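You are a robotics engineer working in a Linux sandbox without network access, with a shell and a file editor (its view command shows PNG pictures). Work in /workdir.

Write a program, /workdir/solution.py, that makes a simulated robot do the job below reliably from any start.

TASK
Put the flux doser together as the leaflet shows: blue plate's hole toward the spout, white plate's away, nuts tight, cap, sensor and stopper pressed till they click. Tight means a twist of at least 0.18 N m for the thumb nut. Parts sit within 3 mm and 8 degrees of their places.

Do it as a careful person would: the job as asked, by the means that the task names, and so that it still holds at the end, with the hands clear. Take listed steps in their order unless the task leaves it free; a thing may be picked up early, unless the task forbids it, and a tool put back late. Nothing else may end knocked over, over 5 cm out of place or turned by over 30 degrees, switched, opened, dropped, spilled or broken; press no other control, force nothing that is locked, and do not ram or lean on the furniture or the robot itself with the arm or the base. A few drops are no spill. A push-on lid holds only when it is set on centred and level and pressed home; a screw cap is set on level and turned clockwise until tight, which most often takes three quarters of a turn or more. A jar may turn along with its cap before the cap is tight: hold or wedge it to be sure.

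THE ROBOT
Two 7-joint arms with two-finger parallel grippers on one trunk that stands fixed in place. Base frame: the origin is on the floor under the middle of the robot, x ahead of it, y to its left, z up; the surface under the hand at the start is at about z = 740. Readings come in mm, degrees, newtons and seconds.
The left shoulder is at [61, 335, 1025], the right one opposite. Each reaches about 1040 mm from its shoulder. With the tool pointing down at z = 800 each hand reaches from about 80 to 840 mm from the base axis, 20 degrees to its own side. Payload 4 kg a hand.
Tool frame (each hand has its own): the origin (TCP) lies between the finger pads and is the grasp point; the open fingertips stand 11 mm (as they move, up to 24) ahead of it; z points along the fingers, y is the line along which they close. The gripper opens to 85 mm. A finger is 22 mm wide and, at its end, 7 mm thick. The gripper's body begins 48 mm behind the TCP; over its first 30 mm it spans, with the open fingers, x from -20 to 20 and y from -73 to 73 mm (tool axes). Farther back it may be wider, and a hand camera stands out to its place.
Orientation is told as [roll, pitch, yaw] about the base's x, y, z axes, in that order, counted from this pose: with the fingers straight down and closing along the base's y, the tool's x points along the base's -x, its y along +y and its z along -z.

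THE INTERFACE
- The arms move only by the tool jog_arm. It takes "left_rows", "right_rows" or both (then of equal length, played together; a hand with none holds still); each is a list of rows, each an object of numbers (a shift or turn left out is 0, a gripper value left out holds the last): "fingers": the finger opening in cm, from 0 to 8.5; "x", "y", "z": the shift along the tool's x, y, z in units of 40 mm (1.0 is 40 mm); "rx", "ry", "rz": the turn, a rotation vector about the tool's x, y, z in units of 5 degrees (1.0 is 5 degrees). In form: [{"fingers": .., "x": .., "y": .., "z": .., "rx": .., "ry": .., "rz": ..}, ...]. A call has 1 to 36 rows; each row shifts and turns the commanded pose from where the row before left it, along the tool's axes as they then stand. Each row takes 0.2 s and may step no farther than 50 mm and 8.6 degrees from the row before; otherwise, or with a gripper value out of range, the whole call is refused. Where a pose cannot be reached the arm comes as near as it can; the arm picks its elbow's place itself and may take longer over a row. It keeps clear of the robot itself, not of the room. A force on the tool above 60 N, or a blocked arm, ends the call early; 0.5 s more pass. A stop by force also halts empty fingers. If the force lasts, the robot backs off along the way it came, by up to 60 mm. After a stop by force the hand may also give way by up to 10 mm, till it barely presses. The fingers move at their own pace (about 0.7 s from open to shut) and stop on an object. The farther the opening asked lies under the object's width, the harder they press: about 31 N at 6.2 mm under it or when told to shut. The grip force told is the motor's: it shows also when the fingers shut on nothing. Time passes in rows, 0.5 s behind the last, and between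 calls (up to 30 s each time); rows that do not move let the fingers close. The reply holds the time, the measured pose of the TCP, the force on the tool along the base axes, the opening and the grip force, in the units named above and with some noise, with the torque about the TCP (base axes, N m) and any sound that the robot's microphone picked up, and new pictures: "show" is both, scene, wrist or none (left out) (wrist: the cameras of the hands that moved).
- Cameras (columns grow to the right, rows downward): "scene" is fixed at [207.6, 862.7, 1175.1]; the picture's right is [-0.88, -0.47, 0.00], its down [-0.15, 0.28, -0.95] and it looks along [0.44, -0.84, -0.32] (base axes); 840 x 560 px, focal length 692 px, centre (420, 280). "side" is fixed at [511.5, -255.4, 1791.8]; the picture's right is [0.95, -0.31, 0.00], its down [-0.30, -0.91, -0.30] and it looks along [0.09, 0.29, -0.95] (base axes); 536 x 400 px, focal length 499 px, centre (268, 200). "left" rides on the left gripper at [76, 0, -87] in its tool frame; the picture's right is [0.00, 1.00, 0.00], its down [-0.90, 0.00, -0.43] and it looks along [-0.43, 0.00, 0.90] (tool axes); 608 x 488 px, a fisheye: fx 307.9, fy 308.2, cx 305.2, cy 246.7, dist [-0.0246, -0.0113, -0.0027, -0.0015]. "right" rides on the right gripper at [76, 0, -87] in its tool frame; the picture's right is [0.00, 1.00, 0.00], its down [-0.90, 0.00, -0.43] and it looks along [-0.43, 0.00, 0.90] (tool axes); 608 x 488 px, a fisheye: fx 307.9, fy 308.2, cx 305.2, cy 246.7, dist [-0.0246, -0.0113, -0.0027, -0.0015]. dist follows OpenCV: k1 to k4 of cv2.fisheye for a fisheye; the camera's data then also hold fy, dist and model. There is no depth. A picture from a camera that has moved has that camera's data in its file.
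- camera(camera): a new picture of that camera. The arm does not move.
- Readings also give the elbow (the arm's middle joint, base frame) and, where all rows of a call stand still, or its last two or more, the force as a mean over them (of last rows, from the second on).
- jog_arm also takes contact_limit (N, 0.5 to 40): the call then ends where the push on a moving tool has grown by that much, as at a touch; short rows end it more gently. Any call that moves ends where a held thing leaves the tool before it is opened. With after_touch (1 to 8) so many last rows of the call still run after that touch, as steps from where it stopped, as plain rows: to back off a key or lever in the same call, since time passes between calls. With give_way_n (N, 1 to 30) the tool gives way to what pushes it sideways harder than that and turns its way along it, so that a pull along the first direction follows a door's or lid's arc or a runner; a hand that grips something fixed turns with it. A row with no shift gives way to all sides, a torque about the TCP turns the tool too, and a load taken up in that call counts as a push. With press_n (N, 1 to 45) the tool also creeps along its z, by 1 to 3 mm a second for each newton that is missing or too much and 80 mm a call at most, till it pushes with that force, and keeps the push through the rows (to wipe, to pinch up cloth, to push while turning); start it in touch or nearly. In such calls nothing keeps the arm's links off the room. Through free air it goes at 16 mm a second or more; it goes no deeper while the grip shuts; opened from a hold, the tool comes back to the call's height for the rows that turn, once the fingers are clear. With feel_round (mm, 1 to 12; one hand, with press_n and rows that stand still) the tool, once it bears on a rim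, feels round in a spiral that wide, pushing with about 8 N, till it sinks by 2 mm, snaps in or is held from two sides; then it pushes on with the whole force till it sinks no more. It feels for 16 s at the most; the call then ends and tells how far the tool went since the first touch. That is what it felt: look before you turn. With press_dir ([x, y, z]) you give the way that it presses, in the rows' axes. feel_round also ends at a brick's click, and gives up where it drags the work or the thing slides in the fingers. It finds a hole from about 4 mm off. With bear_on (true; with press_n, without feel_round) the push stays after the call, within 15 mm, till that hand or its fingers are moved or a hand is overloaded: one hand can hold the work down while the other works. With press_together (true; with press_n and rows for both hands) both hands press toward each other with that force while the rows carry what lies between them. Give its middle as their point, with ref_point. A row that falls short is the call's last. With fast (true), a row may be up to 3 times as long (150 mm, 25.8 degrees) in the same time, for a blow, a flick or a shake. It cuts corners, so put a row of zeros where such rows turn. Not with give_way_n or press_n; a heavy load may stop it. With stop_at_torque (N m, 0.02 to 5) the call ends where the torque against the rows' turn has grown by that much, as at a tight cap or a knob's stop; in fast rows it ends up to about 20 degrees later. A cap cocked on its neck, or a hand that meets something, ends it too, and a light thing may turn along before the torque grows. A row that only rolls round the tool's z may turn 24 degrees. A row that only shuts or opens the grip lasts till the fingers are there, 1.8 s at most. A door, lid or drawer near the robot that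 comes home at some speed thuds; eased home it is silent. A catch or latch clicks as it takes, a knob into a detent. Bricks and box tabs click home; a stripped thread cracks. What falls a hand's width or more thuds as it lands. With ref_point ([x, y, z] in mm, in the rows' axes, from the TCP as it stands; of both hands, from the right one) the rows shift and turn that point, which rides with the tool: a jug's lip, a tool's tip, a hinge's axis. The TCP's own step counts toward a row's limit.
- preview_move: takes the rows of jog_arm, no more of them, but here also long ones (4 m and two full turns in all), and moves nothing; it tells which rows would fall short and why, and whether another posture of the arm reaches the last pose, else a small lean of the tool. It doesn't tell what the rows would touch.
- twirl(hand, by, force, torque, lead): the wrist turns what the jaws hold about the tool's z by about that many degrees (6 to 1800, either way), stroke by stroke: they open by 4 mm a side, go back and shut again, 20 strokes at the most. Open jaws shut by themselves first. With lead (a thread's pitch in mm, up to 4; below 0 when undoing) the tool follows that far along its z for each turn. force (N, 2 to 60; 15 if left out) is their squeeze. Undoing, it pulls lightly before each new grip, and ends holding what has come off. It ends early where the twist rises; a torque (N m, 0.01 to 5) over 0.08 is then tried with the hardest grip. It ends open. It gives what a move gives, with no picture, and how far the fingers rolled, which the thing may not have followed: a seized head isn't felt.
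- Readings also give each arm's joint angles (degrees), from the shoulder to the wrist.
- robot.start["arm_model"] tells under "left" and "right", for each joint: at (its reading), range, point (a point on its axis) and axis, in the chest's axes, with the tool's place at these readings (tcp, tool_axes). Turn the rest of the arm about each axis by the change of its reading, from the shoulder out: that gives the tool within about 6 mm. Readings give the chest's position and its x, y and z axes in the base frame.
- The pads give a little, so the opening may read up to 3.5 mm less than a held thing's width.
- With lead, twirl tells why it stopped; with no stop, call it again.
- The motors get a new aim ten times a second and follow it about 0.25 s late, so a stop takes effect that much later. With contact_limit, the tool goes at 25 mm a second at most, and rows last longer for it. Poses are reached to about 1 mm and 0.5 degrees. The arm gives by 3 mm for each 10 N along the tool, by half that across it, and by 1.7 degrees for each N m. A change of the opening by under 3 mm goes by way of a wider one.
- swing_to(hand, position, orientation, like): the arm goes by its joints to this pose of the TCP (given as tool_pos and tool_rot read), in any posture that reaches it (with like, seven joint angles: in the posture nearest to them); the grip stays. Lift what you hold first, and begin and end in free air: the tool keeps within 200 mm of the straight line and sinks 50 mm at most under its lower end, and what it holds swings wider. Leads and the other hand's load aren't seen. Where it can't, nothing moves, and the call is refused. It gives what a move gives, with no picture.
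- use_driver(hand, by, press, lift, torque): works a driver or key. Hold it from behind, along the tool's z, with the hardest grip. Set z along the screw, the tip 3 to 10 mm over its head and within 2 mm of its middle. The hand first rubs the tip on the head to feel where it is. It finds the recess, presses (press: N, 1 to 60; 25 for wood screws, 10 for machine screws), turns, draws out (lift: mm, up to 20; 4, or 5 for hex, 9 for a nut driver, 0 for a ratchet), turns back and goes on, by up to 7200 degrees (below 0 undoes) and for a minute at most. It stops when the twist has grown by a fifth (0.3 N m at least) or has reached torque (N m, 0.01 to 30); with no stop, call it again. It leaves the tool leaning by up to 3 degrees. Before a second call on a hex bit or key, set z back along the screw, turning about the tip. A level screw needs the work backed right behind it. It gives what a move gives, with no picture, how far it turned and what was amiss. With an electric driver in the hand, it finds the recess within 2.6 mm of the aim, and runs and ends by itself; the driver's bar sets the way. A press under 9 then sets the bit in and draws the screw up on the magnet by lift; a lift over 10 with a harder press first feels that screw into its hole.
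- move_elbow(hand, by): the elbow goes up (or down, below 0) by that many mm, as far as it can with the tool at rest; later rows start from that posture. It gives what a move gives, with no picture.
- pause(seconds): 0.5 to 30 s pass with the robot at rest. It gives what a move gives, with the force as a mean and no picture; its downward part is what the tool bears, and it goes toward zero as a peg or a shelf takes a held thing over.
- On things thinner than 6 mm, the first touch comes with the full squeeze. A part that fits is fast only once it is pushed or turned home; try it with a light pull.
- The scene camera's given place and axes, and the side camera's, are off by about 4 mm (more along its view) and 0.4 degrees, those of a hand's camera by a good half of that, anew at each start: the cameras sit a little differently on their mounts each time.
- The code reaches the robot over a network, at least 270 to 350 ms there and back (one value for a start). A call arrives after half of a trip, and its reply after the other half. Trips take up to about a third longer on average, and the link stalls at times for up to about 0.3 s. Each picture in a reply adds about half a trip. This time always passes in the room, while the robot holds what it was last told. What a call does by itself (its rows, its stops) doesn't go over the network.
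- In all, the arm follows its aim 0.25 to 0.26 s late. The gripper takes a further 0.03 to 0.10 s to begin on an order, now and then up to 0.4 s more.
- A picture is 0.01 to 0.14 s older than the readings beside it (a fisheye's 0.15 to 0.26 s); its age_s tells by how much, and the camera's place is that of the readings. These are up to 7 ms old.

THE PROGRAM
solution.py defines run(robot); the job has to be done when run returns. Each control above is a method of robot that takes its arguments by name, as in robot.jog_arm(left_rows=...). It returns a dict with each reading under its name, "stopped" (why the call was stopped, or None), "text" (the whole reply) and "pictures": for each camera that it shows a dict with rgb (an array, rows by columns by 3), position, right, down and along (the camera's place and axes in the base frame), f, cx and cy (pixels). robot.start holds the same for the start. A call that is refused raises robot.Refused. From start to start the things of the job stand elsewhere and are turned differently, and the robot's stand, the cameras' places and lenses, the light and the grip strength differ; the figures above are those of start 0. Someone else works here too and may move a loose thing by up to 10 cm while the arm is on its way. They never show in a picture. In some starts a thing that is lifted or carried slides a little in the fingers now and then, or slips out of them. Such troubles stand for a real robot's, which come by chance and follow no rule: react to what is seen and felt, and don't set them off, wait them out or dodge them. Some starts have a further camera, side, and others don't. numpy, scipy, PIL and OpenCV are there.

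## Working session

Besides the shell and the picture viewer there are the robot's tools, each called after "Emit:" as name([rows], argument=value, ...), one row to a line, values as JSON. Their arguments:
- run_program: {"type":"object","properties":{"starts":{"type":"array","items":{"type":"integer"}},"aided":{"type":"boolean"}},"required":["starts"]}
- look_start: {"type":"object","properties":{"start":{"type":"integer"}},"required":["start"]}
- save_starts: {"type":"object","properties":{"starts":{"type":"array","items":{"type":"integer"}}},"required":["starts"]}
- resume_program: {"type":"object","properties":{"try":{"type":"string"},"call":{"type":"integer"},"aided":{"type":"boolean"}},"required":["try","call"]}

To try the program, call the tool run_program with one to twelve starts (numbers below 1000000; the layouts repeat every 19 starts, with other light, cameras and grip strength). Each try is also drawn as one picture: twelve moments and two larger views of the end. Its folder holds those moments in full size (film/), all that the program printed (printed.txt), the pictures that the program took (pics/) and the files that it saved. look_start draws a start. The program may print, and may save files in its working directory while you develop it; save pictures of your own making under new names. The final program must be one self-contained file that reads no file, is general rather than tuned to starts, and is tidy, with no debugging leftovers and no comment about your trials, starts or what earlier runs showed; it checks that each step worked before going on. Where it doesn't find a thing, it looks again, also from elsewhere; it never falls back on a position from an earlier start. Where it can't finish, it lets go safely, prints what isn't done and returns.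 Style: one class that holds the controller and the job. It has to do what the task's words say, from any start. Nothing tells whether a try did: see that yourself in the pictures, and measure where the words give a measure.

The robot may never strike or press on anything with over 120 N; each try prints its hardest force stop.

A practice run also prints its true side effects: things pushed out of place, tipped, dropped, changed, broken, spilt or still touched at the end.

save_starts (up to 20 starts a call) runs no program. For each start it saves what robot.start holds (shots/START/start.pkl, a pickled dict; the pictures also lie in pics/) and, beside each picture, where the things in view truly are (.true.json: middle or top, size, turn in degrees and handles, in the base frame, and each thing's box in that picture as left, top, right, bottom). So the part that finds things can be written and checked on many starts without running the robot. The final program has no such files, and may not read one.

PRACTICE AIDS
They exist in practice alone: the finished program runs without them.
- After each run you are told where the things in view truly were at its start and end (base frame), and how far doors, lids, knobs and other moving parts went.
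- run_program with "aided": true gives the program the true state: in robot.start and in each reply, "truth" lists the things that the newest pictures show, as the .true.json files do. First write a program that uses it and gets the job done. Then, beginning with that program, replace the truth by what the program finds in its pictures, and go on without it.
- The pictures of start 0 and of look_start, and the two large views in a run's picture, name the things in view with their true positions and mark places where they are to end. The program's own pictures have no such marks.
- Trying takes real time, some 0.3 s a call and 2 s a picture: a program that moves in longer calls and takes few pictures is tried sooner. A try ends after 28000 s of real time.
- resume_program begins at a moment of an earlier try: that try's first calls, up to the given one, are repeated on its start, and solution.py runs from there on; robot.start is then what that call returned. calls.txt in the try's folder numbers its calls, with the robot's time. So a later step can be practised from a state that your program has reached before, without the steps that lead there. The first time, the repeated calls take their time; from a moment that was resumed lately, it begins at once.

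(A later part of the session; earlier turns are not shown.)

```bash
cd /workdir && cat src/g_job.py src/z_run.py
```

```text
    # ---- Looking around ----

    def sweep(self, hand):
        """Pictures of this hand's half of the table; after a trouble they are taken from elsewhere."""
        self.use(hand)
        views, side, shift = [], SIDES[hand], 25 * (self.troubles % 3)
        for x, y, z, lean in SURVEY:
            station = pose_of((x - shift, side * (y + shift), z), (0, 0, side * 35))
            self.travel(hand, station @ pose_of(turn=(0, -lean, 0)) @ DOWN, 85)
            views.append(self.look(hand))
        self.grey[hand] = np.median([self.table_colour(view) for view in views], 0)
        return views

    def look_from(self, hand, place, twist, aside, height):
        """A picture of a place on the table, taken with this twist of the wrist."""
        self.use(hand)
        outward = heading(self.wrist_offset(hand, pose_of(place[:3, 3]) @ DOWN))
        tool = pose_of((*place[:2, 3], TABLE + height), (0, 0, outward + SIDES[hand] * twist)) @ pose_of((aside, 0, 0))
        tool = self.within_reach(hand, tool @ DOWN)
        lift = max(0, self.flying_level(tool, self.obstacles()) - tool[2, 3])
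        self.travel(hand, raised(tool, lift), None if self.held else 85)
        return self.look(hand)

    def looks_around(self, place):
        """Pictures of a place from two sides, one by one."""
        hand = self.held.hand if self.held else self.nearer_hand(place)
        for twist in (90, 270):
            yield self.look_from(hand, place, twist + 30 * (self.troubles % 3 - 1), 30, 225)

    def calibrate(self, hand, views):
        """Finds how the hand's camera sits on its mount, by adding four views of the drive to these."""
        views += [self.look_from(hand, self.drive, twist, aside, 215)
                  for twist, aside in ((40, 0), (125, 30), (215, 60), (305, 0))]
        near = [view for view in views if view.hand == hand and length(view.camera[:2, 3] - self.drive[:2, 3]) < 260]
        self.drive, share = self.fit(PARTS['drive'].solids, near, self.drive, (5, 5, 0, 0, 0, 3), (8, 6, 4, 2.5, 1.5),
                                     calibrate=True)
        if share < LIKELY:
            self.mount[hand] = np.eye(4)
            raise RuntimeError('the drive does not look the same from all sides')

    def survey(self):
        """Finds the drive, the parts and what else is on the table."""
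        self.drive, self.loose = None, {}
        for hand in SIDES:
            self.swing_home(hand)
        views = self.sweep('left') + self.sweep('right')
        charts = self.locate(['drive', 'white plate'], views, *TABLE_GRID, least=0.2)
        if 'drive' not in self.loose:
            raise RuntimeError('the drive is nowhere to be seen')
        self.drive = self.loose.pop('drive')
        self.map_clutter(charts[10], *TABLE_GRID)
        for hand in ('right', 'left'):
            self.calibrate(hand, views)
        self.map_clutter(self.locate(list(PARTS)[1:], views, *TABLE_GRID)[10], *TABLE_GRID)
        return True

    def search(self, name):
        """Looks for a part around the places where it has been, then all over the table."""
        views = []
        for place in self.trail:
            for view in self.looks_around(place):
                views.append(view)
                self.locate([name], views, *grid_around(place), tumbled=True)
                if name in self.loose:
                    return
        self.locate([name], views + self.sweep('left') + self.sweep('right'), *TABLE_GRID, tumbled=True)
        if name not in self.loose:
            raise RuntimeError(f'the {name} is nowhere to be seen')

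    def track_drive(self, view, screens=()):
        """Corrects the pose of the drive, which slides easily; returns whether the picture shows it."""
        solids = self.assembly()
        best = self.fit(solids, [view], self.drive, (1, 1, 0, 0, 0, 0.5), (3, 2, 1.5), screens=screens)
        if best[1] < 0.52:
            guesses = [shift @ self.drive for shift in around(5)] + [self.drive @ spin(yaw) for yaw in (-3, 0, 3)]
            pose, share = best_of([self.fit(solids, [view], guess, (4, 4, 0, 0, 0, 3), (8, 6, 4, 2.5, 1.5), screens=screens)
                                   for guess in guesses])
            best = best_of([best, (pose, share - 0.04)])
        if best[1] > 0.4:
            self.drive = best[0]
        return best[1] > 0.4

    def find_drive(self):
        """Looks for the drive where it was and around there; returns the picture that showed it."""
        views, last = [], self.drive
        for view in self.looks_around(last):
            views.append(view)
            if self.track_drive(view):
                return view
        self.locate(['drive'], views, *grid_around(last))
        if 'drive' not in self.loose:
            raise RuntimeError('the drive is nowhere to be seen')
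        found = self.loose.pop('drive')
        self.drive = found if found[:, 0] @ last[:, 0] > 0 else found @ spin(180)
        return views[-1]

    def seat_score(self, name, view):
        """How well a picture shows the part on its seat; a nut may still stand higher."""
        part = PARTS[name]
        heights = (1, 3, 6) if part.fastening == 'screw' else (0,)
        return max(self.fit(part.solids, [view], raised(self.seat_of(name), height), (1, 1, 0.5, 0, 0, 2), (3, 2, 1.5))[1]
                   for height in heights)

    # ---- Handling a part ----

    def pick(self, name, grasp):
        """Takes a close look at a part and grips it."""
        hand = grasp.hand
        self.use(hand)
        self.travel(hand, raised(grasp.pose @ grasp.grip, 65), grasp.width + 18)
        pose, score = self.examine(name, [self.look(hand)], grasp.pose, 4)
        self.trail = [self.loose.pop(name)]
        if score < LIKELY:
            self.decoys.append(grasp.pose)
            raise RuntimeError(f'the {name} is not where it was')
        if length(turn_of(inverse(grasp.pose) @ pose)) > 20 or length(pose[:3, 3] - grasp.pose[:3, 3]) > 12:
            self.loose[name] = pose
            raise RuntimeError(f'the {name} lies differently than it seemed')
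        tool = pose @ grasp.grip
        self.follow(hand, [self.within_reach(hand, raised(tool, 45)), tool], 10, contact_limit=5)
        if self.tool[hand][2, 3] > tool[2, 3] + 3:
            tips = [(0, side * (self.opening[hand] / 2 + 12), 10) for side in (-1, 1)]
            self.clutter = np.vstack([self.clutter, carry(tool, tips)])
            raise RuntimeError(f'something is in the way at the {name}')
        self.jog(hand, [{'fingers': 0}])
        if abs(self.opening[hand] - grasp.width) > 4:
            raise RuntimeError(f'the fingers missed the {name}')
        held = inverse(self.tool[hand]) @ pose
        held[1, 3] = inverse(grasp.grip)[1, 3]
        self.held = Held(name, hand, held, self.opening[hand], grasp.seat, pose if grasp.place is None else grasp.place, 0)

    def measure_held(self, view):
        """Finds how the held part sits between the fingers; it may have slid, tipped or turned there."""
        part, pose = PARTS[self.held.name], view.tool @ self.held.pose
        turn = 3 if part.symmetry else 0
        best = self.fit(part.solids, [view], pose, (2, 0.5, 0.3, 0, 0, turn), (4, 2.5, 1.5), view.tool)
        if best[1] < 0.62:
            pads = view.tool @ pose_of((0, 0, self.fingertip(self.held.width) - 4))
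            guesses = [pads @ pose_of((x, 0, z), (0, tip, 0)) @ inverse(pads) @ pose for x, z, tip in
                       ((0, 0, 0), (0, 4, 0), (0, 8, 0), (4, 2, 0), (-4, 2, 0), (0, 2, 10), (0, 2, -10))]
            guesses += [pose @ spin(yaw) for yaw in (-9, 9) if turn]
            pose, share = best_of([self.fit(part.solids, [view], guess, (3, 0.5, 3, 0.3, 5, turn), (8, 4, 2.5, 1.5), view.tool)
                                   for guess in guesses])
            best = best_of([best, (pose, share - 0.18)])
        self.held = self.held._replace(pose=inverse(view.tool) @ best[0])

    def let_go(self, hand, level):
        """Opens the fingers a little and draws the hand up."""
        self.held = None
        self.go_to_level(hand, max(level, self.tool[hand][2, 3] + 25), step=30, opening=self.opening[hand] + 10)

    def set_down(self):
        """Stands the held part on its place on the table."""
        name, hand, place = self.held.name, self.held.hand, self.held.place
        self.travel(hand, raised(place @ inverse(self.held.pose), 30))
        self.measure_held(self.look(hand))
        tool = place @ inverse(self.held.pose)
        self.follow(hand, [raised(tool, 15), raised(tool, -6)], 4, contact_limit=3)
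        self.loose[name] = place
        self.let_go(hand, self.tool[hand][2, 3] + 65)

    def aim(self):
        """Brings the held part over its seat; returns the tool's pose for the part to be home."""
        part, hand = PARTS[self.held.name], self.held.hand
        self.travel(hand, raised(self.drive @ self.held.seat @ inverse(self.held.pose), part.entry + 16))
        view = self.look(hand)
        self.measure_held(view)
        self.held = self.held._replace(tries=self.held.tries + 1)
        if not self.track_drive(view, [(part.solids, view.tool @ self.held.pose)]) and self.held.tries == 1:
            raise RuntimeError('the drive is not where it was')
        return self.drive @ self.held.seat @ inverse(self.held.pose)

    def lower(self, home, stop):
        """Lowers the held part, feeling it past every rim that it catches on, till it is within stop of home."""
        hand, entry = self.held.hand, PARTS[self.held.name].entry
        path = [self.within_reach(hand, raised(home, entry + 6)), raised(home, entry + 2), raised(home, -4)]
        for _ in range(4):
            before = self.tool[hand][2, 3]
            self.follow(hand, path, 5, contact_limit=7)
            if self.tool[hand][2, 3] - home[2, 3] > stop:
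                self.jog(hand, [{}] * 3, press_n=10, feel_round=3)
            if self.tool[hand][2, 3] - home[2, 3] <= stop:
                return
            if len(path) == 1 and self.tool[hand][2, 3] > before - 2:
                break
            path = [pose_of((*self.tool[hand][:2, 3], home[2, 3] - 4), turn_of(home))]
        raise RuntimeError(f'the {self.held.name} does not go in')

    def press_till_click(self):
        forces = [16, 24, 32]
        while not re.search('heard:.*(snap|click)', self.heard):
            if not forces:
                raise RuntimeError(f'the {self.held.name} did not click')
            self.jog(self.held.hand, [{}] * 5, press_n=forces.pop(0))

    def mount_held(self):
        """Puts the held part on its seat and makes it fast."""
        name, hand = self.held.name, self.held.hand
        part = PARTS[name]
        home = self.aim()
        self.heard = ''
        self.lower(home, {'rest': 3, 'click': 5, 'screw': 9}[part.fastening])
        if part.fastening == 'click':
            self.press_till_click()
        self.held, self.trail = None, [self.drive]
        if part.fastening == 'screw':
            self.run_down(name, hand)
        self.let_go(hand, TABLE + 210)
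        view = self.look(hand)
        self.track_drive(view, [(part.solids, self.seat_of(name))])
        if self.seat_score(name, view) < 0.2:
            raise RuntimeError(f'the {name} does not show on its seat')

    def is_mounted(self, name):
        """Whether a part that left the fingers over the drive has come to sit in its place."""
        if not self.trail or length(self.trail[-1][:2, 3] - self.drive[:2, 3]) > 70:
            return False
        view = self.find_drive()
        return (self.seat_score(name, view) > 0.3
                and self.colour_share(name, [view], self.seat_of(name)) > 0.5 * COLOURS[PARTS[name].colour][4])

    def install(self, name):
        """Takes a part to its seat or, if no hand can, to a better spot; returns whether it is mounted."""
        if not self.held and name not in self.loose:
            if self.is_mounted(name):
                self.built.append(name)
                return True
            self.search(name)
        if not self.held:
            grasp = self.plan(name, self.loose[name]) or self.plan_relay(name, self.loose[name])
            if grasp is None:
                self.trail = [self.loose.pop(name)]
                raise RuntimeError(f'the {name} cannot be gripped where it lies')
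            self.pick(name, grasp)
        if self.held.seat is None or self.held.tries > 1:
            self.set_down()
            return False
        self.mount_held()
        self.built.append(name)
        return True

    # ---- The nuts ----

    def nut_stance(self, name, hand, height):
        """The tool's pose for turning a nut that stands this high over its seat."""
        grip = self.grips(name)[0][0]
        position = carry(self.seat_of(name), grip[:3, 3] + (0, 0, height))
        return pose_of(position, (0, 0, self.attitude(hand, self.goal[hand])[1])) @ DOWN

    def run_down(self, name, hand):
        """Runs a nut down its stud in long strokes of the wrist, till it is about to touch the holder."""
        step = 23.5
        lead = THREAD_PITCH * step / 360
        to_go = int(FREE_THREAD / lead)
        self.follow(hand, [self.nut_stance(name, hand, FREE_THREAD)], opening=36)
        while to_go > 0:
            back = int((160 + SIDES[hand] * self.joints[hand][6]) / step)
            self.jog(hand, [{'fingers': 3.6}] + [{'rz': -step / 5}] * back)
            count = min(to_go, int((160 - SIDES[hand] * self.joints[hand][6]) / step))
            centring = row_between(self.goal[hand], self.nut_stance(name, hand, 0.6 + to_go * lead))
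            stroke = [centring, {'fingers': 2.3}] + [{'z': lead / 40, 'rz': step / 5}] * count
            if self.jog(hand, stroke, stop_at_torque=0.12) or not count:
                return
            to_go -= count

    def turn_nut(self, name, by):
        """Turns a nut on its stud till it is tight, or back by so many degrees; returns how far it went."""
        hand = self.nearer_hand(self.drive)
        self.use(hand)
        outward = heading(self.wrist_offset(hand, self.seat_of(name) @ DOWN))
        self.travel(hand, pose_of(carry(self.seat_of(name), (0, 0, 65)), (0, 0, outward + 180)) @ DOWN, 38)
        self.track_drive(self.look(hand))
        stance = self.nut_stance(name, hand, 1)
        self.follow(hand, [raised(stance, 25), stance], 10, contact_limit=6)
        if self.tool[hand][2, 3] > stance[2, 3] + 4:
            raise RuntimeError(f'the fingers do not get round the {name}')
        rolled = 0
        for _ in range(4):
            text = self.read(self.robot.twirl(hand=hand, by=by, torque=TIGHT, lead=THREAD_PITCH * np.sign(by)))['text']
            self.reset_goal(hand)
            rolled += sum(abs(float(angle)) for angle in re.findall(r'rolled: (-?[\d.]+)', text))
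            slipped = re.search(r'at about ([\d.]+) N', text)
            if by < 0 or 'torque asked for' in text or slipped and float(slipped.group(1)) > 0.22:
                self.let_go(hand, TABLE + 225)
                return rolled
        raise RuntimeError(f'the {name} does not get tight')

    def holder_tilt(self, hand):
        """By how many degrees the holder's end under the first nut lies lower than the other."""
        view = self.look(hand)
        self.track_drive(view)
        seat, nuts = self.seat_of('holder'), [(NUT.solids, self.seat_of(name)) for name in NUTS]
        pose, _ = best_of([self.fit(PARTS['holder'].solids, [view], seat @ pose_of((0, 0, abs(tilt) / 2), (0, tilt, 0)),
                                    (1, 1, 1, 0.3, 2, 0.5), (4, 2.5, 1.5), screens=nuts) for tilt in (-3, 0, 3)])
        return turn_of(inverse(seat) @ pose)[1]

    def tighten_nuts(self):
        """Tightens the nuts in turn; the holder rocks on the barrel, so neither may run ahead."""
        order = NUTS[::-1]
        for _ in range(3):
            for turn, name in enumerate(order * 2):
                if self.turn_nut(name, 900) < 45 and turn:
                    break
            tilt = self.holder_tilt(self.active)
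            if abs(tilt) < 1.5:
                return True
            order = NUTS[::-1] if tilt > 0 else NUTS
            self.turn_nut(order[1], -(12 * np.radians(abs(tilt)) + 0.6) / THREAD_PITCH * 360)
        raise RuntimeError('the holder does not come level')

    # ---- The job ----

    def recover(self):
        """Lifts the working hand clear after a trouble, letting go of what is stuck, and looks after the drive."""
        hand = self.active
        at_drive = self.drive is not None and length(self.tool[hand][:2, 3] - self.drive[:2, 3]) < 70
        level = max(self.tool[hand][2, 3], TABLE + (225 if at_drive else 95))
        if not self.held or self.go_to_level(hand, level, step=15, contact_limit=10):
            self.trail += [self.tool[hand]] if self.held else []
            self.let_go(hand, level)
        if at_drive:
            self.find_drive()

    def persist(self, step):
        """Repeats a step, clearing up after each trouble, till it tells that it is done; returns whether it is."""
        self.trail, self.decoys, self.troubles, troubled = [], [], 0, False
        for _ in range(ATTEMPTS):
            try:
                if troubled:
                    troubled = False
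                    self.recover()
                if step():
                    return True
            except (RuntimeError, ValueError, self.robot.Refused) as trouble:
                print(f'Trouble: {trouble}.')
                self.troubles, troubled = self.troubles + 1, True
        return False

    def withdraw(self):
        """Puts back what is still held and takes both hands clear."""
        if self.held:
            self.set_down()
        self.let_go(self.active, TABLE)
        for hand in SIDES:
            self.park(hand)
        return True

    def assemble(self):
        steps = [('finding the drive', self.survey)]
        for name in list(PARTS)[1:]:
            steps.append((f'mounting the {name}', partial(self.install, name)))
            if name == NUTS[-1]:
                steps.append(('tightening the nuts', self.tighten_nuts))
        while steps and self.persist(steps[0][1]):
            steps.pop(0)
        self.persist(self.withdraw)
        print(f'Not done: {", ".join(title for title, _ in steps)}.' if steps else 'The flux doser is assembled.')


def run(robot):
    Assembler(robot).assemble()
```

```bash
cd /workdir && cat src/c_vision.py src/d_find.py
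```

```text
    # ---- Seeing: outlines of known solids, fitted to the edges in the hand cameras' pictures ----

    def view_of(self, hand, picture, tool, opening):
        camera = np.eye(4)
        axes = np.column_stack([picture[key] for key in ('right', 'down', 'along')])
        camera[:3, :3] = Rotation.from_matrix(axes).as_matrix()
        camera[:3, 3] = picture['position']
        lens = (np.array([picture['f'], picture.get('fy', picture['f'])]),
                np.array([picture['cx'], picture['cy']]), np.array(picture.get('dist', np.zeros(4))))
        return View(hand, np.ascontiguousarray(picture['rgb'][..., :3]), lens, camera, tool, opening)

    def eye(self, view):
        """The camera's pose, corrected for how it sits on its mount."""
        return view.camera @ self.mount[view.hand]

    def project(self, view, points, eye=None):
        local = carry(inverse(self.eye(view) if eye is None else eye), points)
        focal, centre, dist = view.lens
        off_axis = np.hypot(local[..., 0], local[..., 1]) + 1e-9
        angle = np.minimum(np.arctan2(off_axis, local[..., 2]), 1.3)
        bent = angle * np.polyval([*dist[::-1], 1], angle ** 2)
        return centre + focal * local[..., :2] * (bent / off_axis)[..., None]

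    @staticmethod
    def hidden(solids, points, eye):
        """Which points have one of the solids between them and the eye."""
        ray = eye - points + 1e-6
        result = np.zeros(len(points), bool)
        for form, x, y, half_x, half_y, low, high in solids:
            if low == high or form == 'glass':
                continue
            start = points - (x, y, (low + high) / 2)
            half = np.array([half_x, half_y, (high - low) / 2]) - 0.15
            first, second = (-half - start) / ray, (half - start) / ray
            near, far = np.minimum(first, second).max(1), np.maximum(first, second).min(1)
            if form == 'rod':
                a, b = (ray[:, :2] ** 2).sum(1), (start[:, :2] * ray[:, :2]).sum(1)
                root = np.sqrt(np.maximum(b * b - a * ((start[:, :2] ** 2).sum(1) - half[0] ** 2), 0))
                near, far = np.maximum(near, (-b - root) / a), np.minimum(far, (root - b) / a)
            result |= (near < far) & (far > 0) & (near < 1)
        return result

    def in_sight(self, view, points):
        """Which points lie within the picture and are not covered by the gripper."""
        pixels = self.project(view, points)
        focal, centre, _ = view.lens
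        size = np.array(view.image.shape[1::-1])
        inside = (length((pixels - centre) / focal) < 0.96) & ((pixels > 5) & (pixels < size - 6)).all(1)
        back = inverse(view.tool)
        eye = carry(back, self.eye(view)[:3, 3])
        return inside & ~self.hidden(self.gripper(view.opening), carry(back, points), eye)

    @staticmethod
    def edges(solid, eye, step):
        """Points along one solid's rims and upright edges, and the directions of these."""
        form, x, y, half_x, half_y, low, high = solid
        lines, points, directions = [], [], []
        if form == 'box':
            corners = [(x + i * half_x, y + j * half_y) for i, j in ((1, 1), (-1, 1), (-1, -1), (1, -1))]
            lines += [((*corners[i - 1], z), (*corners[i], z)) for z in {low, high} for i in range(4)]
        else:
            angle = np.linspace(0, 2 * np.pi, max(12, int(2 * np.pi * half_x / step)), endpoint=False)
            for z in {low, high}:
                points.append(np.c_[x + half_x * np.cos(angle), y + half_x * np.sin(angle), 0 * angle + z])
                directions.append(np.c_[-np.sin(angle), np.cos(angle), 0 * angle])
            offset = eye[:2] - (x, y)
            aside = np.arccos(min(1, half_x / (length(offset) + 1e-9)))
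            corners = [(x + half_x * np.cos(angle), y + half_x * np.sin(angle))
                       for angle in np.radians(heading(offset)) + np.array([aside, -aside]) if aside]
        if high > low:
            lines += [((*corner, low), (*corner, high)) for corner in corners]
        for start, end in np.array(lines, float).reshape(-1, 2, 3):
            count = int(length(np.cross(end - start, eye - start)) / length(eye - start) / step)
            points.append(start + np.outer((np.arange(count) + 0.5) / max(count, 1), end - start))
            directions.append(np.tile((end - start) / length(end - start), (count, 1)))
        return np.vstack(points), np.vstack(directions)

    def outline(self, solids, eye, step):
        """The edges of a part that show from the eye, in the part's frame."""
        bodies = [solid for solid in solids if solid[6] > solid[5] and solid[0] != 'glass']
        found = []
        for solid in solids:
            points, directions = self.edges(solid, eye, step)
            keep = ~self.hidden(bodies, points, eye)
            for form, x, y, half_x, half_y, low, high in bodies if solid in bodies else ():
                across = np.abs(points[:, :2] - (x, y)) / (half_x - 0.1, half_y - 0.1)
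                within = (across.max(1) if form == 'box' else length(across)) < 1
                keep &= ~(within & (points[:, 2] >= low) & (points[:, 2] <= high))
            found.append(np.hstack([points, directions])[keep])
        found = np.vstack(found)
        return found[:, :3], found[:, 3:]

    def match_edges(self, view, solids, pose, reach, screens=()):
        """Pairs each outline point with the picture's edge within reach (pixels) across it."""
        eye = self.eye(view)[:3, 3]
        step = max(2.5 * length(eye - pose[:3, 3]) / view.lens[0][0], max(s[3] for s in solids) / 40)
        local, directions = self.outline(solids, carry(inverse(pose), eye), step)
        points = carry(pose, local)
        keep = self.in_sight(view, points)
        for other, place in screens:
            keep &= ~self.hidden(other, carry(inverse(place), points), carry(inverse(place), eye))
        if keep.sum() < 4:
            return None
        local, directions = local[keep], directions[keep]
        pixels = self.project(view, points[keep])
        along = self.project(view, carry(pose, local + 0.1 * directions)) - pixels
        along /= length(along)[:, None] + 1e-12
        normal = along[:, ::-1] * (1, -1)
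        offsets = np.arange(-reach - 1.5, reach + 1.6, 0.5)
        grid = pixels[:, None] + offsets[:, None] * normal[:, None]
        image = view.image.astype(np.float32)
        rows = [cv2.remap(image, (grid + shift * along[:, None]).astype(np.float32), None, cv2.INTER_CUBIC)
                for shift in (-1, 0, 1)]
        profile = sum(rows) / 3
        slope = length(profile[:, 2:] - profile[:, :-2])
        slope = (slope[:, 2:] + 2 * slope[:, 1:-1] + slope[:, :-2]) / 4
        before, at, after = slope[:, :-2], slope[:, 1:-1], slope[:, 2:]
        merit = np.sqrt(at) * ((at >= before) & (at >= after)) * np.exp(-0.5 * (offsets[3:-3] / (0.7 * reach)) ** 2)
        each, best = np.arange(len(local)), merit.argmax(1)
        before, at, after = before[each, best], at[each, best], after[each, best]
        shift = offsets[3:-3][best] + 0.25 * np.clip((after - before) / (2 * at - before - after + 1e-6), -1, 1)
        faint = 2 if solids[0][0] == 'glass' else 5
        strength = np.where(merit[each, best] > 0, at, 0)
        return local, normal, (pixels * normal).sum(1) + shift, strength ** 2 / (strength ** 2 + faint ** 2)

    def fit(self, solids, views, pose, spread, reaches=(6, 4, 2.5, 1.5), axes=None, screens=(), calibrate=False):
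        """Moves a part's pose till its outline lies on the pictures' edges.

        spread is how far the pose may plausibly be off (three shifts, three turns) along the given
        axes. With calibrate, the mount of the views' camera is corrected too. Returns the pose and
        the share of the outline that was found.
        """
        frame = np.eye(4)
        frame[:3, :3] = (pose if axes is None else axes)[:3, :3]
        frame[:3, 3] = carry(pose, (0, 0, max(solid[6] for solid in solids) / 2))
        scale = np.r_[spread, MOUNT_SPREAD if calibrate else np.zeros(6)]
        free = np.flatnonzero(scale)
        state = np.zeros(12)

        def placed(values):
            return frame @ pose_of(values[:3], values[3:6]) @ inverse(frame) @ pose

        def misses(values, pairs):
            place = placed(values)
            return np.concatenate([
                (self.project(view, carry(place, local),
                              view.camera @ pose_of(values[6:9], values[9:]) if calibrate else None)
                 * normal).sum(1) - target for view, (local, normal, target, _) in pairs])

        for reach in reaches:
            pairs = [(view, self.match_edges(view, solids, placed(state), reach, screens)) for view in views]
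            pairs = [pair for pair in pairs if pair[1] is not None]
            if not pairs:
                return pose, 0.0
            trust = np.concatenate([match[3] for _, match in pairs])
            miss = misses(state, pairs)
            slopes = np.column_stack([(misses(state + 0.01 * np.eye(12)[i], pairs) - miss) / 0.01 for i in free])
            start, first = state[free], miss
            for width in np.geomspace(reach / 2, reach / 4, 5):
                weight = trust / (1 + (miss / width) ** 2) ** 2 / (2 * width) ** 2
                stiffness = np.diag(scale[free] ** -2.0)
                change = np.linalg.solve(slopes.T @ (slopes * weight[:, None]) + stiffness,
                                         -slopes.T @ (weight * first) - stiffness @ start)
                state[free], miss = start + change, first + slopes @ change
            if calibrate:
                self.mount[views[0].hand] = pose_of(state[6:9], state[9:])
        return placed(state), float(np.mean(trust * np.exp(-0.5 * (miss / 0.6) ** 2)))

    # ---- Finding: maps of the table from above, searched for each part's colour and outline ----

    def plan_view(self, view, level, xs, ys):
        """A picture redrawn as if it showed a level plane from above, and how much each cell counts."""
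        points = np.stack(np.broadcast_arrays(xs[:, None], ys[None], TABLE + level), -1)
        image = cv2.remap(view.image, self.project(view, points).astype(np.float32), None, cv2.INTER_LINEAR)
        coarse = points[::3, ::3]
        seen = self.in_sight(view, coarse.reshape(-1, 3)).reshape(coarse.shape[:2]).astype(np.uint8)
        seen = cv2.erode(np.kron(seen, np.ones((3, 3), np.uint8))[:len(xs), :len(ys)], np.ones((7, 7)))
        ray = self.eye(view)[:3, 3] - points
        weight = seen * (ray[..., 2] / length(ray)) ** 6 * (300 / length(ray)) ** 2
        return image.astype(np.float32), weight.astype(np.float32)

    def table_colour(self, view):
        """The colour of the bare table in a picture."""
        x, y, z = self.eye(view)[:3, 3]
        span = np.linspace(-1, 1, 60) * (z - TABLE)
        points = np.stack(np.broadcast_arrays(x + span[:, None], y + span[None], TABLE), -1).reshape(-1, 3)
        points = points[self.in_sight(view, points)]
        pixels = self.project(view, points).astype(int)
        colours = view.image[pixels[:, 1], pixels[:, 0]].astype(float) + 1
        logs = np.log(colours[::4])
        crowd = (length(logs[:, None] - logs[None]) < 0.15).sum(1) * (colours[::4].mean(1) < 190)
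        return np.median(colours[length(np.log(colours) - logs[crowd.argmax()]) < 0.3], 0)

    def chart(self, views, level, xs, ys):
        """Colours relative to the table's, and edge directions (at double angle), merged over the views."""
        total = np.zeros((len(xs), len(ys), 6), np.float32)
        for view in views:
            x, y, z = self.eye(view)[:3, 3]
            rows, columns = (np.flatnonzero(np.abs(axis - middle) < 1.3 * (z - TABLE) + 40)
                             for axis, middle in ((xs, x), (ys, y)))
            if min(len(rows), len(columns)) < 8:
                continue
            image, weight = self.plan_view(view, level, xs[rows], ys[columns])
            image /= self.grey[view.hand].astype(np.float32)
            dx, dy = (cv2.Sobel(np.sqrt(image), -1, *order, scale=1 / 8) for order in ((0, 1), (1, 0)))
            tensor = np.stack([(dx * dx - dy * dy).sum(2), (2 * dx * dy).sum(2)], -1)
            energy = (dx * dx + dy * dy).sum(2)
            tensor /= (0.5 * energy + cv2.GaussianBlur(energy, (0, 0), 2.5) + 0.012 ** 2)[..., None]
            total[rows[0]:rows[-1] + 1, columns[0]:columns[-1] + 1] += (
                np.dstack([image, tensor, np.ones_like(weight)]) * weight[..., None])
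        seen = total[..., 5] > 1e-3
        merged = total[..., :5] / np.maximum(total[..., 5:], 1e-3)
        return np.where(seen[..., None], merged[..., :3], 1), merged[..., 3:], seen

    @staticmethod
    def has_colour(colours, name):
        """Which of these colours (relative to the table's) go by that name."""
        colours = np.asarray(colours, np.float32)
        hsv = cv2.cvtColor(colours.reshape(1, -1, 3), cv2.COLOR_RGB2HSV).reshape(colours.shape)
        hue, tolerance, saturation, value, _ = COLOURS[name]
        return ((np.abs(wrap(hsv[..., 0] - hue)) <= tolerance)
                & (hsv[..., 1] >= saturation[0]) & (hsv[..., 1] <= saturation[1])
                & (hsv[..., 2] >= value[0]) & (hsv[..., 2] <= value[1]))

    def solids_of(self, name):
        return self.assembly() if name == 'drive' else PARTS[name].solids

    def rest_of(self, name, tilt):
        """A part's pose when it rests on the table at this tilt, with its middle over the origin."""
        if not tilt:
            return pose_of((0, 0, TABLE))
        part = PARTS[name]
        turned = pose_of(turn=(0, tilt, 0)) @ spin(-part.holds[0][2]) @ pose_of((0, 0, -height_of(name) / 2))
        points = np.vstack([self.surface(part.solids, 1), (0, 0, height_of(name))])
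        return raised(turned, TABLE - carry(turned, points)[:, 2].min())

    def candidates(self, kind, tilt, charts, xs, ys, count):
        """The likeliest poses on the charts of a part that rests at this tilt."""
        part, rest = PARTS[kind], self.rest_of(kind, tilt)
        points, directions = self.outline(self.solids_of(kind), carry(inverse(rest), (0, 0, 5000)), CELL)
        points, directions = carry(raised(rest, -TABLE), points), directions @ rest[:3, :3].T
        low = points[:, 2] < max(LEVELS) + 10
        points, directions = points[low], directions[low]
        levels = np.array(LEVELS)[np.abs(points[:, 2:] - LEVELS).argmin(1)]
        radius = length(points[:, :2]).max()
        size = [fft.next_fast_len(len(axis) + int(radius / CELL) + 2) for axis in (xs, ys)]
        fields = {level: fft.fft2(cv2.GaussianBlur(charts[level][1], (0, 0), 0.7) @ np.complex64([1, 1j]), size)
                  for level in set(levels)}
        period = 360 if tilt % 180 or kind == 'holder' else min(part.symmetry, 180)
        yaws = np.arange(0, period or 1, 240 / radius)
        scores = np.zeros((len(yaws), len(xs), len(ys)), np.float32)
        for score, yaw in zip(scores, yaws):
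            cells = np.rint(carry(spin(yaw), points)[:, :2] / CELL).astype(int)
            phase = np.exp(2j * np.radians(heading(directions.T) + yaw + 90)) / len(points)
            product = 0
            for level, field in fields.items():
                kernel = np.zeros(size, np.complex64)
                np.add.at(kernel, tuple(cells.T), phase * (levels == level))
                product = product + field * fft.fft2(kernel).conj()
            score[:] = fft.ifft2(product).real[:len(xs), :len(ys)]
        colours = charts[30 if kind == 'sensor' and not tilt else np.sort(levels)[len(levels) // 2]][0]
        coloured = cv2.GaussianBlur(self.has_colour(colours, part.colour).astype(np.float32), (0, 0),
                                    radius / CELL / 2.5 + 0.8)
        merit = scores.max(0) * np.minimum(coloured / {'grey': 0.8, 'clear': 1}.get(part.colour, 0.2), 1) ** 2
        peaks = np.argwhere((merit == cv2.dilate(merit, np.ones((9, 9)))) & (merit > 0.04))
        peaks = sorted(peaks, key=lambda peak: -merit[tuple(peak)])[:count]
        return [pose_of((xs[i], ys[j], 0), (0, 0, yaws[scores[:, i, j].argmax()])) @ rest for i, j in peaks]

    def best_views(self, views, pose, count=3):
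        """The views that show a place from nearest."""
        middle = carry(pose, [(0, 0, 15)])
        showing = [view for view in views if self.in_sight(view, middle)[0]]
        return sorted(showing, key=lambda view: length((self.eye(view)[:3, 3] - middle[0]) * (2, 2, 1)))[:count]

    def colour_share(self, kind, views, pose):
        """The share of a part's surface that shows its colour, if it has that pose."""
        part = PARTS[kind]
        points = self.surface(part.solids, 3)
        if kind == 'sensor':
            points = points[(points[:, 2] > 20) & (points[:, 2] < 43)]
        for form, x, y, half_x, _, low, high in part.solids:
            if low == high:
                points = points[(length(points[:, :2] - (x, y)) > half_x + 1) | (kind == 'white plate' and half_x > 9)]
        found = [np.zeros(0)]
        for view in views:
            showing = carry(pose, points[~self.hidden(part.solids, points, carry(inverse(pose), self.eye(view)[:3, 3]))])
            pixels = np.rint(self.project(view, showing[self.in_sight(view, showing)])).astype(int)
            if len(pixels):
                found.append(self.has_colour(view.image[pixels[:, 1], pixels[:, 0]] / self.grey[view.hand], part.colour))
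        return np.concatenate(found).sum() / max(1, sum(map(len, found)))

    @staticmethod
    def surface(solids, step):
        """Points all over the solids' faces."""
        found = []
        for form, x, y, half_x, half_y, low, high in solids:
            if high > low:
                axes = [np.linspace(-1, 1, int(2 * half / step) + 2) for half in (half_x, half_y, (high - low) / 2)]
                grid = np.stack(np.meshgrid(*axes), -1).reshape(-1, 3)
                grid = grid[np.abs(grid[:, :2] if form == 'glass' else grid).max(1) == 1]
                if form != 'box':
                    grid[:, :2] *= (np.abs(grid[:, :2]).max(1) / (length(grid[:, :2]) + 1e-9))[:, None]
                found.append(grid * (half_x, half_y, (high - low) / 2) + (x, y, (low + high) / 2))
        return np.vstack(found)

    def examine(self, kind, views, pose, scatter=0):
        """Fits a part that rests on the table near this pose; returns the pose and how well it agrees.

        If it agrees poorly, the fit is also tried from guesses that lie off by the scatter.
        """
        part, solids = PARTS[kind], self.solids_of(kind)
        views, lying = self.best_views(views, pose), abs(pose[2, 2]) < 0.9
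        spread = (4, 4, 0, 0, 0, 10 if lying else 6 if part.symmetry else 0)
        best = self.fit(solids, views, pose, spread, axes=np.eye(4))
        if scatter and best[1] < 0.72:
            best = best_of([best] + [self.fit(solids, views, shift @ pose, spread, axes=np.eye(4))
                                     for shift in around(scatter)])
        if part.symmetry == 360:
            best = best_of([best, self.fit(solids, views, best[0] @ spin(180), spread, (2.5, 1.5))])
        if lying:
            middle = pose_of(carry(best[0], (0, 0, height_of(kind) / 2)))
            best = best_of([best, self.fit(solids, views, middle @ spin(180) @ inverse(middle) @ best[0], spread,
                                           axes=np.eye(4))])
        pose, share = best
        return pose, share * min(1, self.colour_share(kind, views, pose) / COLOURS[part.colour][4]) ** 2

    def detect(self, name, tilt, views, charts, xs, ys):
        """The best pose in a region for a part that rests at this tilt, and its score."""
        found = []
        for pose in self.candidates(name, tilt, charts, xs, ys, 12):
            if len(found) < 6 and not self.taken(pose, name):
                found.append(self.examine(name, views, pose))
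                if found[-1][1] > SURE:
                    break
        return best_of(found)

    def locate(self, names, views, xs, ys, tumbled=False, least=LIKELY):
        """Looks for these parts within a region of the table and notes where they are."""
        charts = {level: self.chart(views, level, xs, ys) for level in LEVELS}
        for name in names:
            self.loose.pop(name, None)
        for name in sorted(names, key=lambda name: name == 'barrel'):
            pose, score = self.detect(name, 0, views, charts, xs, ys)
            for tilt in TUMBLES[name].tilts if tumbled and name in TUMBLES else ():
                other, other_score = self.detect(name, tilt, views, charts, xs, ys)
                pose, score = best_of([(pose, score), (other, other_score - 0.03)])
            if score > least:
                self.loose[name] = pose
        return charts

    def taken(self, pose, name):
        """Whether another known thing is at this place, or it has twice proved not to hold the part."""
        on_drive = (self.drive is not None and name != 'drive'
                    and (np.abs((inverse(self.drive) @ pose)[:2, 3]) < (80, 55)).all())
        return (on_drive or any(length(pose[:2, 3] - other[:2, 3]) < 14 for other in self.loose.values())
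                or sum(length(pose[:2, 3] - other[:2, 3]) < 8 for other in self.decoys) > 1)

    def map_clutter(self, chart, xs, ys):
        """Notes what else is on the table: low things, and leaflets that lean back from their front edge."""
        colours, _, seen = chart
        grid = np.stack(np.broadcast_arrays(xs[:, None], ys[None], TABLE + 20), -1)
        distance = cKDTree(self.known_points()[:, :2]).query(grid[..., :2], distance_upper_bound=30)[0]
        odd = ((np.abs(np.log(colours + 1e-3)).max(2) > 0.3) | ~seen) & (distance > 25)
        self.clutter = grid[::3, ::3][odd[::3, ::3]]
        paper = colours.mean(2) * (self.has_colour(colours, 'white') & (distance > 10))
        front = (np.roll(paper, -3, 0) > 1.3 * np.roll(colours.mean(2), 4, 0)).astype(np.uint8)
        front[(xs < 550) | (xs > xs[-8])] = 0
        front = cv2.morphologyEx(front, cv2.MORPH_OPEN, np.ones((1, 41), np.uint8)) > 0
        feet = grid[:, ::4][(front & ~np.roll(front, 1, 0))[:, ::4]] - (-4, 0, 20)
        self.leaflet = (feet[:, None] + np.outer(np.arange(0, 270, 9), (0.55, 0, 1))).reshape(-1, 3)
```

```bash
cd /workdir && cat build.py dev.py x1.py x3.py lg.py; cat off.py; ls; ls runs | tail -15
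```

```text
import sys,glob
src=''.join(open(f).read() for f in sorted(glob.glob('/workdir/src/[a-y]*.py')))
if len(sys.argv)>1: src+=open('/workdir/dev.py').read()+open(sys.argv[1]).read()
else: src+=open('/workdir/src/z_run.py').read()
compile(src,'solution.py','exec'); open('/workdir/solution.py','w').write(src); print(len(src.splitlines()),'lines')


# ======== development harness ========
import pickle, os, time as _time, traceback, sys
np.set_printoptions(suppress=True, precision=2, linewidth=200)
LOG = open('log.txt', 'w')
def log(*a): _print(*a, file=LOG, flush=True)
_print = print
def print(*a, **k):
    if 'file' not in k: log('!!', *a)
    e = sys.exc_info()[1]
    if e is not None and not isinstance(e, RuntimeError): log(traceback.format_exc())
    _print(*a, **k)
def p6(T): return np.r_[T[:3, 3], turn_of(T)]
def t6(T): return np.r_[T[:3, 3], Rotation.from_matrix((T @ DOWN)[:3, :3]).as_euler('xyz', degrees=True)]
class Spy:
    def __init__(s, robot, n=0): s.r = robot; s.start = robot.start; s.Refused = robot.Refused; s.n = n; s.last = None; s.told = 0
    def __getattr__(s, k):
        f = getattr(s.r, k)
        def g(**a):
            r = f(**a); s.n += 1; s.last = r
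            h = a.get('hand') or a.get('camera') or ('left' if 'left_rows' in a else 'right')
            b = {x: (len(v) if x.endswith('rows') else v) for x, v in a.items() if x not in ('hand', 'like', 'position', 'orientation')}
            known = [l for l in r.get('text', '').split('\n') if l.strip() and not l.startswith(('left_', 'right_', 'time', 'chest', 'left joints', 'right joints', 'truth', 'stops so'))]
            txt = ' | '.join(known)
            if 'the force on the tool changed by as much' in txt: txt = txt.split('stopped in')[0] + 'TOUCH ' + txt.split('stopped in row ')[1][:2]
            if h + '_tool_pos' in r and k != 'camera':
                F = np.array(r[h + '_contact_force'])
                log('#%d' % s.n, int(r['time']), k[:3], h[0], *['%s=%s' % (x[-4:], v) for x, v in b.items()], *r[h + '_tool_pos'], '/', *r[h + '_tool_rot'], *(['F', *F, 'T', *r[h + '_wrist_torque']] if length(F) > 2.5 else []), 'w%s' % r[h + '_width'], *(['q', *[int(q) for q in r[h + '_joint angles']]] if max(map(abs, r[h + '_tool_rot'][:2])) > 34 else []), txt[:500])
            elif k != 'camera': log('#%d' % s.n, k, h, txt)
            return r
        return g
class Dev(Assembler):
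    quiet = False
    def look(s, hand):
        v = Assembler.look(s, hand)
        pickle.dump((tuple(v), s.mount, s.grey, s.drive, s.built, s.held and tuple(s.held), s.loose), open('v%03d.pkl' % s.robot.n, 'wb'))
        s.truth = s.robot.last.get('truth') or []
        if s.truth: pickle.dump(s.truth, open('t%03d.pkl' % s.robot.n, 'wb'))
        return v
    def true_of(s, name, pose):
        key = {'blue plate': 'outlet', 'white plate': 'inlet', 'wheel': 'pocket', 'first nut': 'nut', 'second nut': 'nut'}.get(name, name)
        mid = carry(pose, (0, 15.5 * (name == 'holder'), height_of(name) / 2 + .5))
        c = [t for t in getattr(s, 'truth', []) if key in t['name']]
        if not c: return 'no truth'
        t = min(c, key=lambda t: length(t['centre'] - mid))
        return 'TRUE %s off %s tilt %s' % (name, np.round(t['centre'] - mid, 1), t.get('tilt'))
    def measure_held(s, view):
        p = s.held.pose; s.fits = []; Assembler.measure_held(s, view); d = s.held.pose @ inverse(p)
        log('   held@%d' % s.robot.n, 'moved', (s.held.pose - p)[:3, 3], turn_of(d), 'shares', s.fits[0], max(s.fits), s.true_of(s.held.name, view.tool @ s.held.pose), 'own tilt %.1f' % tilt_of(view.tool @ s.held.pose))
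    def track_drive(s, view, screens=()):
        p = s.drive; s.fits = []; r = Assembler.track_drive(s, view, screens)
        log('   drive@%d' % s.robot.n, r, (s.drive - p)[:2, 3], '%.2f' % turn_of(inverse(p) @ s.drive)[2], 'shares', s.fits[0], max(s.fits), s.true_of('drive', s.drive)[10:26]); return r
    def seat_score(s, name, view):
        r = Assembler.seat_score(s, name, view); log('   seated@%d %.2f col %.2f' % (s.robot.n, r, s.colour_share(name, [view], s.seat_of(name))), s.true_of(name, s.seat_of(name))); return r
    def holder_tilt(s, hand):
        r = Assembler.holder_tilt(s, hand); log('   holder tilt %.2f' % r, *[s.true_of(n, s.seat_of(n)) for n in ('holder',) + NUTS]); return r
    def fit(s, solids, views, pose, *a, **k):
        r = Assembler.fit(s, solids, views, pose, *a, **k); s.fits = getattr(s, 'fits', [])[-50:] + [round(r[1], 2)]
        if k.get('calibrate'): log('   calibrated', round(r[1], 2), p6(s.mount[views[0].hand]))
        return r
    def examine(s, kind, views, pose, scatter=0):
        r = Assembler.examine(s, kind, views, pose, scatter)
        if scatter and len(views) == 1: log('   close@%d' % s.robot.n, (r[0] - pose)[:2, 3], '%.1f score %.2f' % (turn_of(r[0] @ inverse(pose))[2], r[1]), s.true_of(kind, r[0]))
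        return r
    def detect(s, name, tilt, views, *a):
        r = Assembler.detect(s, name, tilt, views, *a)
        if s.drive is not None or r[1] < .5: log('   detect@%d' % s.robot.n, name, tilt, '%.2f' % r[1], *([] if r[0] is None else [r[0][:2, 3], s.true_of(name, r[0])]))
        return r
    def pick(s, name, g):
        log('== pick', name, round(g.cost, 1), g.hand, t6(g.grip), 'at', g.pose[:3, 3], 'tilt %d' % tilt_of(g.pose), *([] if g.place is None else ['to', g.place[:3, 3], 'tilt %d' % tilt_of(g.place)])); return Assembler.pick(s, name, g)
    def aim(s):
        home = Assembler.aim(s); log('   home', t6(home)); return home
    def persist(s, step):
        t = _time.process_time(); r = Assembler.persist(s, step)
        tag = step.args[-1] if hasattr(step, 'args') else step.__name__
        pickle.dump({k: v for k, v in s.__dict__.items() if k not in ('robot', 'held', 'heard')}, open('state_%d.pkl' % s.robot.n, 'wb')); log('CHECKPOINT', tag, r, s.robot.n, 'cpu %d' % (_time.process_time() - t))
        return r
def make(robot, resume=None):
    A = Dev(Spy(robot, int(resume.split('_')[-1][:-4]) if resume else 0))
    if resume:
        A.__dict__.update(pickle.load(open(resume, 'rb'))); A.read(robot.start)
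        for h in SIDES: A.reset_goal(h)
    return A
def run(robot):
    try: make(robot).assemble()
    except Exception: traceback.print_exc(file=sys.stdout)
def topple(A, name, lean):
    if not A.held:
        if name not in A.loose: A.search(name)
        g = A.plan(name, A.loose[name]) or A.plan_relay(name, A.loose[name])
        A.pick(name, g)
    h = A.held; hand = h.hand
    spots = np.mgrid[420:700:15, -260:261:15].reshape(2, -1).T
    room = cKDTree(np.vstack([A.obstacles(name), A.clutter])[:, :2]).query(spots)[0]
    r = length(spots - np.multiply(SHOULDER[:2], (1, SIDES[hand]))); room[(r > 680) | (r < 480)] = 0
    spot = spots[room.argmax()]
    out = heading(spot - np.multiply(SHOULDER[:2], (1, SIDES[hand])))
    tool = pose_of((*spot, TABLE + 62 + (name == 'barrel') * 25), (0, 0, out + 180)) @ DOWN @ pose_of(turn=(0, lean, 0))
    A.travel(hand, tool); A.let_go(hand, TABLE + 120)
    A.last_spot = pose_of((*spot, TABLE)); return True
def erect(A, name):
    if not A.held:
        if name not in A.loose:
            A.trail = A.trail or [A.last_spot]; A.search(name)
        if tilt_of(A.loose[name]) < 5: return True
        g = A.plan_relay(name, A.loose[name])
        if g is None: log('NO PLAN'); return True
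        A.pick(name, g)
    A.set_down(); A.trail = [A.loose.pop(name)]
    return False
def hole_grip(A, name):
    g = A.pick_options(name, A.loose[name], [o for o in A.grips(name) if o[1] == 38 and 10 < o[2] < 22])
    if not g: log('NO HOLE GRIP'); return True
    A.pick(name, g[0]._replace(place=A.free_place(name, g[0]))); A.set_down(); A.trail = [A.loose.pop(name)]; A.search(name); return True
def run(robot):
    global ATTEMPTS
    A = make(robot)
    try:
        if int(robot.start['left_tool_pos'][0] * 10 + .5) % 2: return A.assemble()
        _print('scenario'); ATTEMPTS = 5
        A.persist(A.survey)
        A.persist(partial(hole_grip, A, 'housing'))
        for name in ('sensor', 'stopper', 'first nut', 'cap', 'barrel', 'stirrer'):
            log('######## topple', name)
            A.persist(partial(topple, A, name, 60))
            _print(name, A.persist(partial(erect, A, name)))
        A.persist(A.withdraw)
    except Exception: traceback.print_exc(file=sys.stdout)
import sys,re,glob
d=glob.glob('/workdir/runs/%03d_start%s'%(int(sys.argv[1]),sys.argv[2]))[0]
a,b=(int(sys.argv[3]),int(sys.argv[4])) if len(sys.argv)>4 else (0,9999)
n=0
for l in open(d+'/log.txt'):
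    m=re.match(r'#(\d+)|   \w+@(\d+)',l)
    if m: n=int(m.group(1) or m.group(2))
    if a<=n<=b: print(re.sub(r'\s+',' ',l.rstrip()).replace('; the commanded pose is now the measured one','').replace('the left tool went since the first touch','went').replace('the right tool went since the first touch','went')[:200])
from tools import *
import time
def build(parts='abcdefg'):
    return ''.join(open(f).read() for f in sorted(glob.glob('/workdir/src/*.py')) if f.split('/')[-1][0] in parts)
exec(build())
R0=np.diag([-1.,1,-1])
def toolpose(p,r):
    T=np.eye(4);T[:3,:3]=Rotation.from_euler('xyz',r,degrees=True).as_matrix()@R0;T[:3,3]=p;return T
class Stub:
    def __init__(s,n=0): s.start=load(n%19)
NAMES={'doser drive':'drive','outlet plate':'blue plate','pocket wheel':'wheel','wheel housing':'housing','inlet plate':'white plate','stirrer':'stirrer','shaft cap':'cap','barrel':'barrel','bottle holder':'holder','thumb nut':'first nut','dust stopper':'stopper','level sensor':'sensor'}
def tpose(t):
    T=pose_of((*t['centre'][:2],740),(0,0,t['yaw']))
    return T@pose_of((0,-15.5,0)) if t['name']=='bottle holder' else T
def setup(n):
    A=Assembler(Stub(n)); shots,T=data(n)
    V=[(tag,A.view_of(h,pic,toolpose(p,r),85)) for tag,h,pic,p,r in shots]
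    for h in SIDES: A.grey[h]=np.median([A.table_colour(v) for t,v in V if v.hand==h],0)
    P={}
    for t in T:
        if t['name'] in NAMES:
            l=P.setdefault(NAMES[t['name']],[])
            if all(length(q[:2,3]-tpose(t)[:2,3])>5 for q in l): l.append(tpose(t))
    return A,V,P
def overlay(A,v,solids,pose,zoom=4,size=None,g=.7,step=None):
    eye=A.eye(v)[:3,3]
    L,D=A.outline(solids,carry(inverse(pose),eye),step or 2.*length(eye-pose[:3,3])/308); P=carry(pose,L); k=A.in_sight(v,P); px=A.project(v,P)
    c=(px.min(0)+px.max(0))/2
    size=size or 400
    if zoom is None: zoom=size/((px.max(0)-px.min(0)).max()+20)
    M=np.array([[zoom,0,size/2-zoom*c[0]],[0,zoom,size/2-zoom*c[1]]])
    im=gam(cv2.warpAffine(v.image,M,(size,size),flags=cv2.INTER_CUBIC),g).copy()
    for p,kk in zip(px,k):
        q=(M@np.r_[p,1]); cv2.circle(im,(int(q[0]*16+8),int(q[1]*16+8)),12,(255,0,255) if kk else (0,255,255),-1,cv2.LINE_AA,4)
    return im
def calibrated(n):
    A,V,P=setup(n)
    for h in ('left','right'):
        vs=[v for t,v in V if v.hand==h and (t=='drive' or length(v.camera[:2,3]-P['drive'][0][:2,3])<260)]
        if vs: A.fit(PARTS['drive'].solids,vs,P['drive'][0],(5,5,.5,0,0,3),(8,6,4,2.5,1.5),calibrate=True)
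    return A,V,P
def vload(run,n):
    d=glob.glob(f'/workdir/runs/{run:03d}_*')[0] if isinstance(run,int) else run
    v,mount,grey,drive,built,held,loose=pickle.load(open(f'{d}/v{n:03d}.pkl','rb'))
    A=Assembler(Stub(0));A.mount,A.grey,A.drive,A.built,A.loose=mount,grey,drive,built,loose
    A.held=held and (Held(*held) if len(held)==7 else Held(*held[:4],None,None,0))
    return A,View(*v)
all.txt
base.py
build.py
bundle.py
dev.py
explore.py
lg.py
o1.txt
o2.txt
off.py
pics
runs
shots
solution.py
src
src_013
start0
state_44.pkl
t1.py
t10.py
t11.py
t12.py
t13.py
t14.py
t15.py
t16.py
t2.py
t3.py
t4.py
t5.py
t6.py
t7.py
t8.py
t9.py
t_dims.py
tools.py
x1.py
x2.py
x3.py
013_start50
013_start51
013_start52
014_start53
014_start54
014_start55
014_start56
014_start57
014_start58
014_start59
014_start60
014_start61
014_start62
014_start63
014_start64
```

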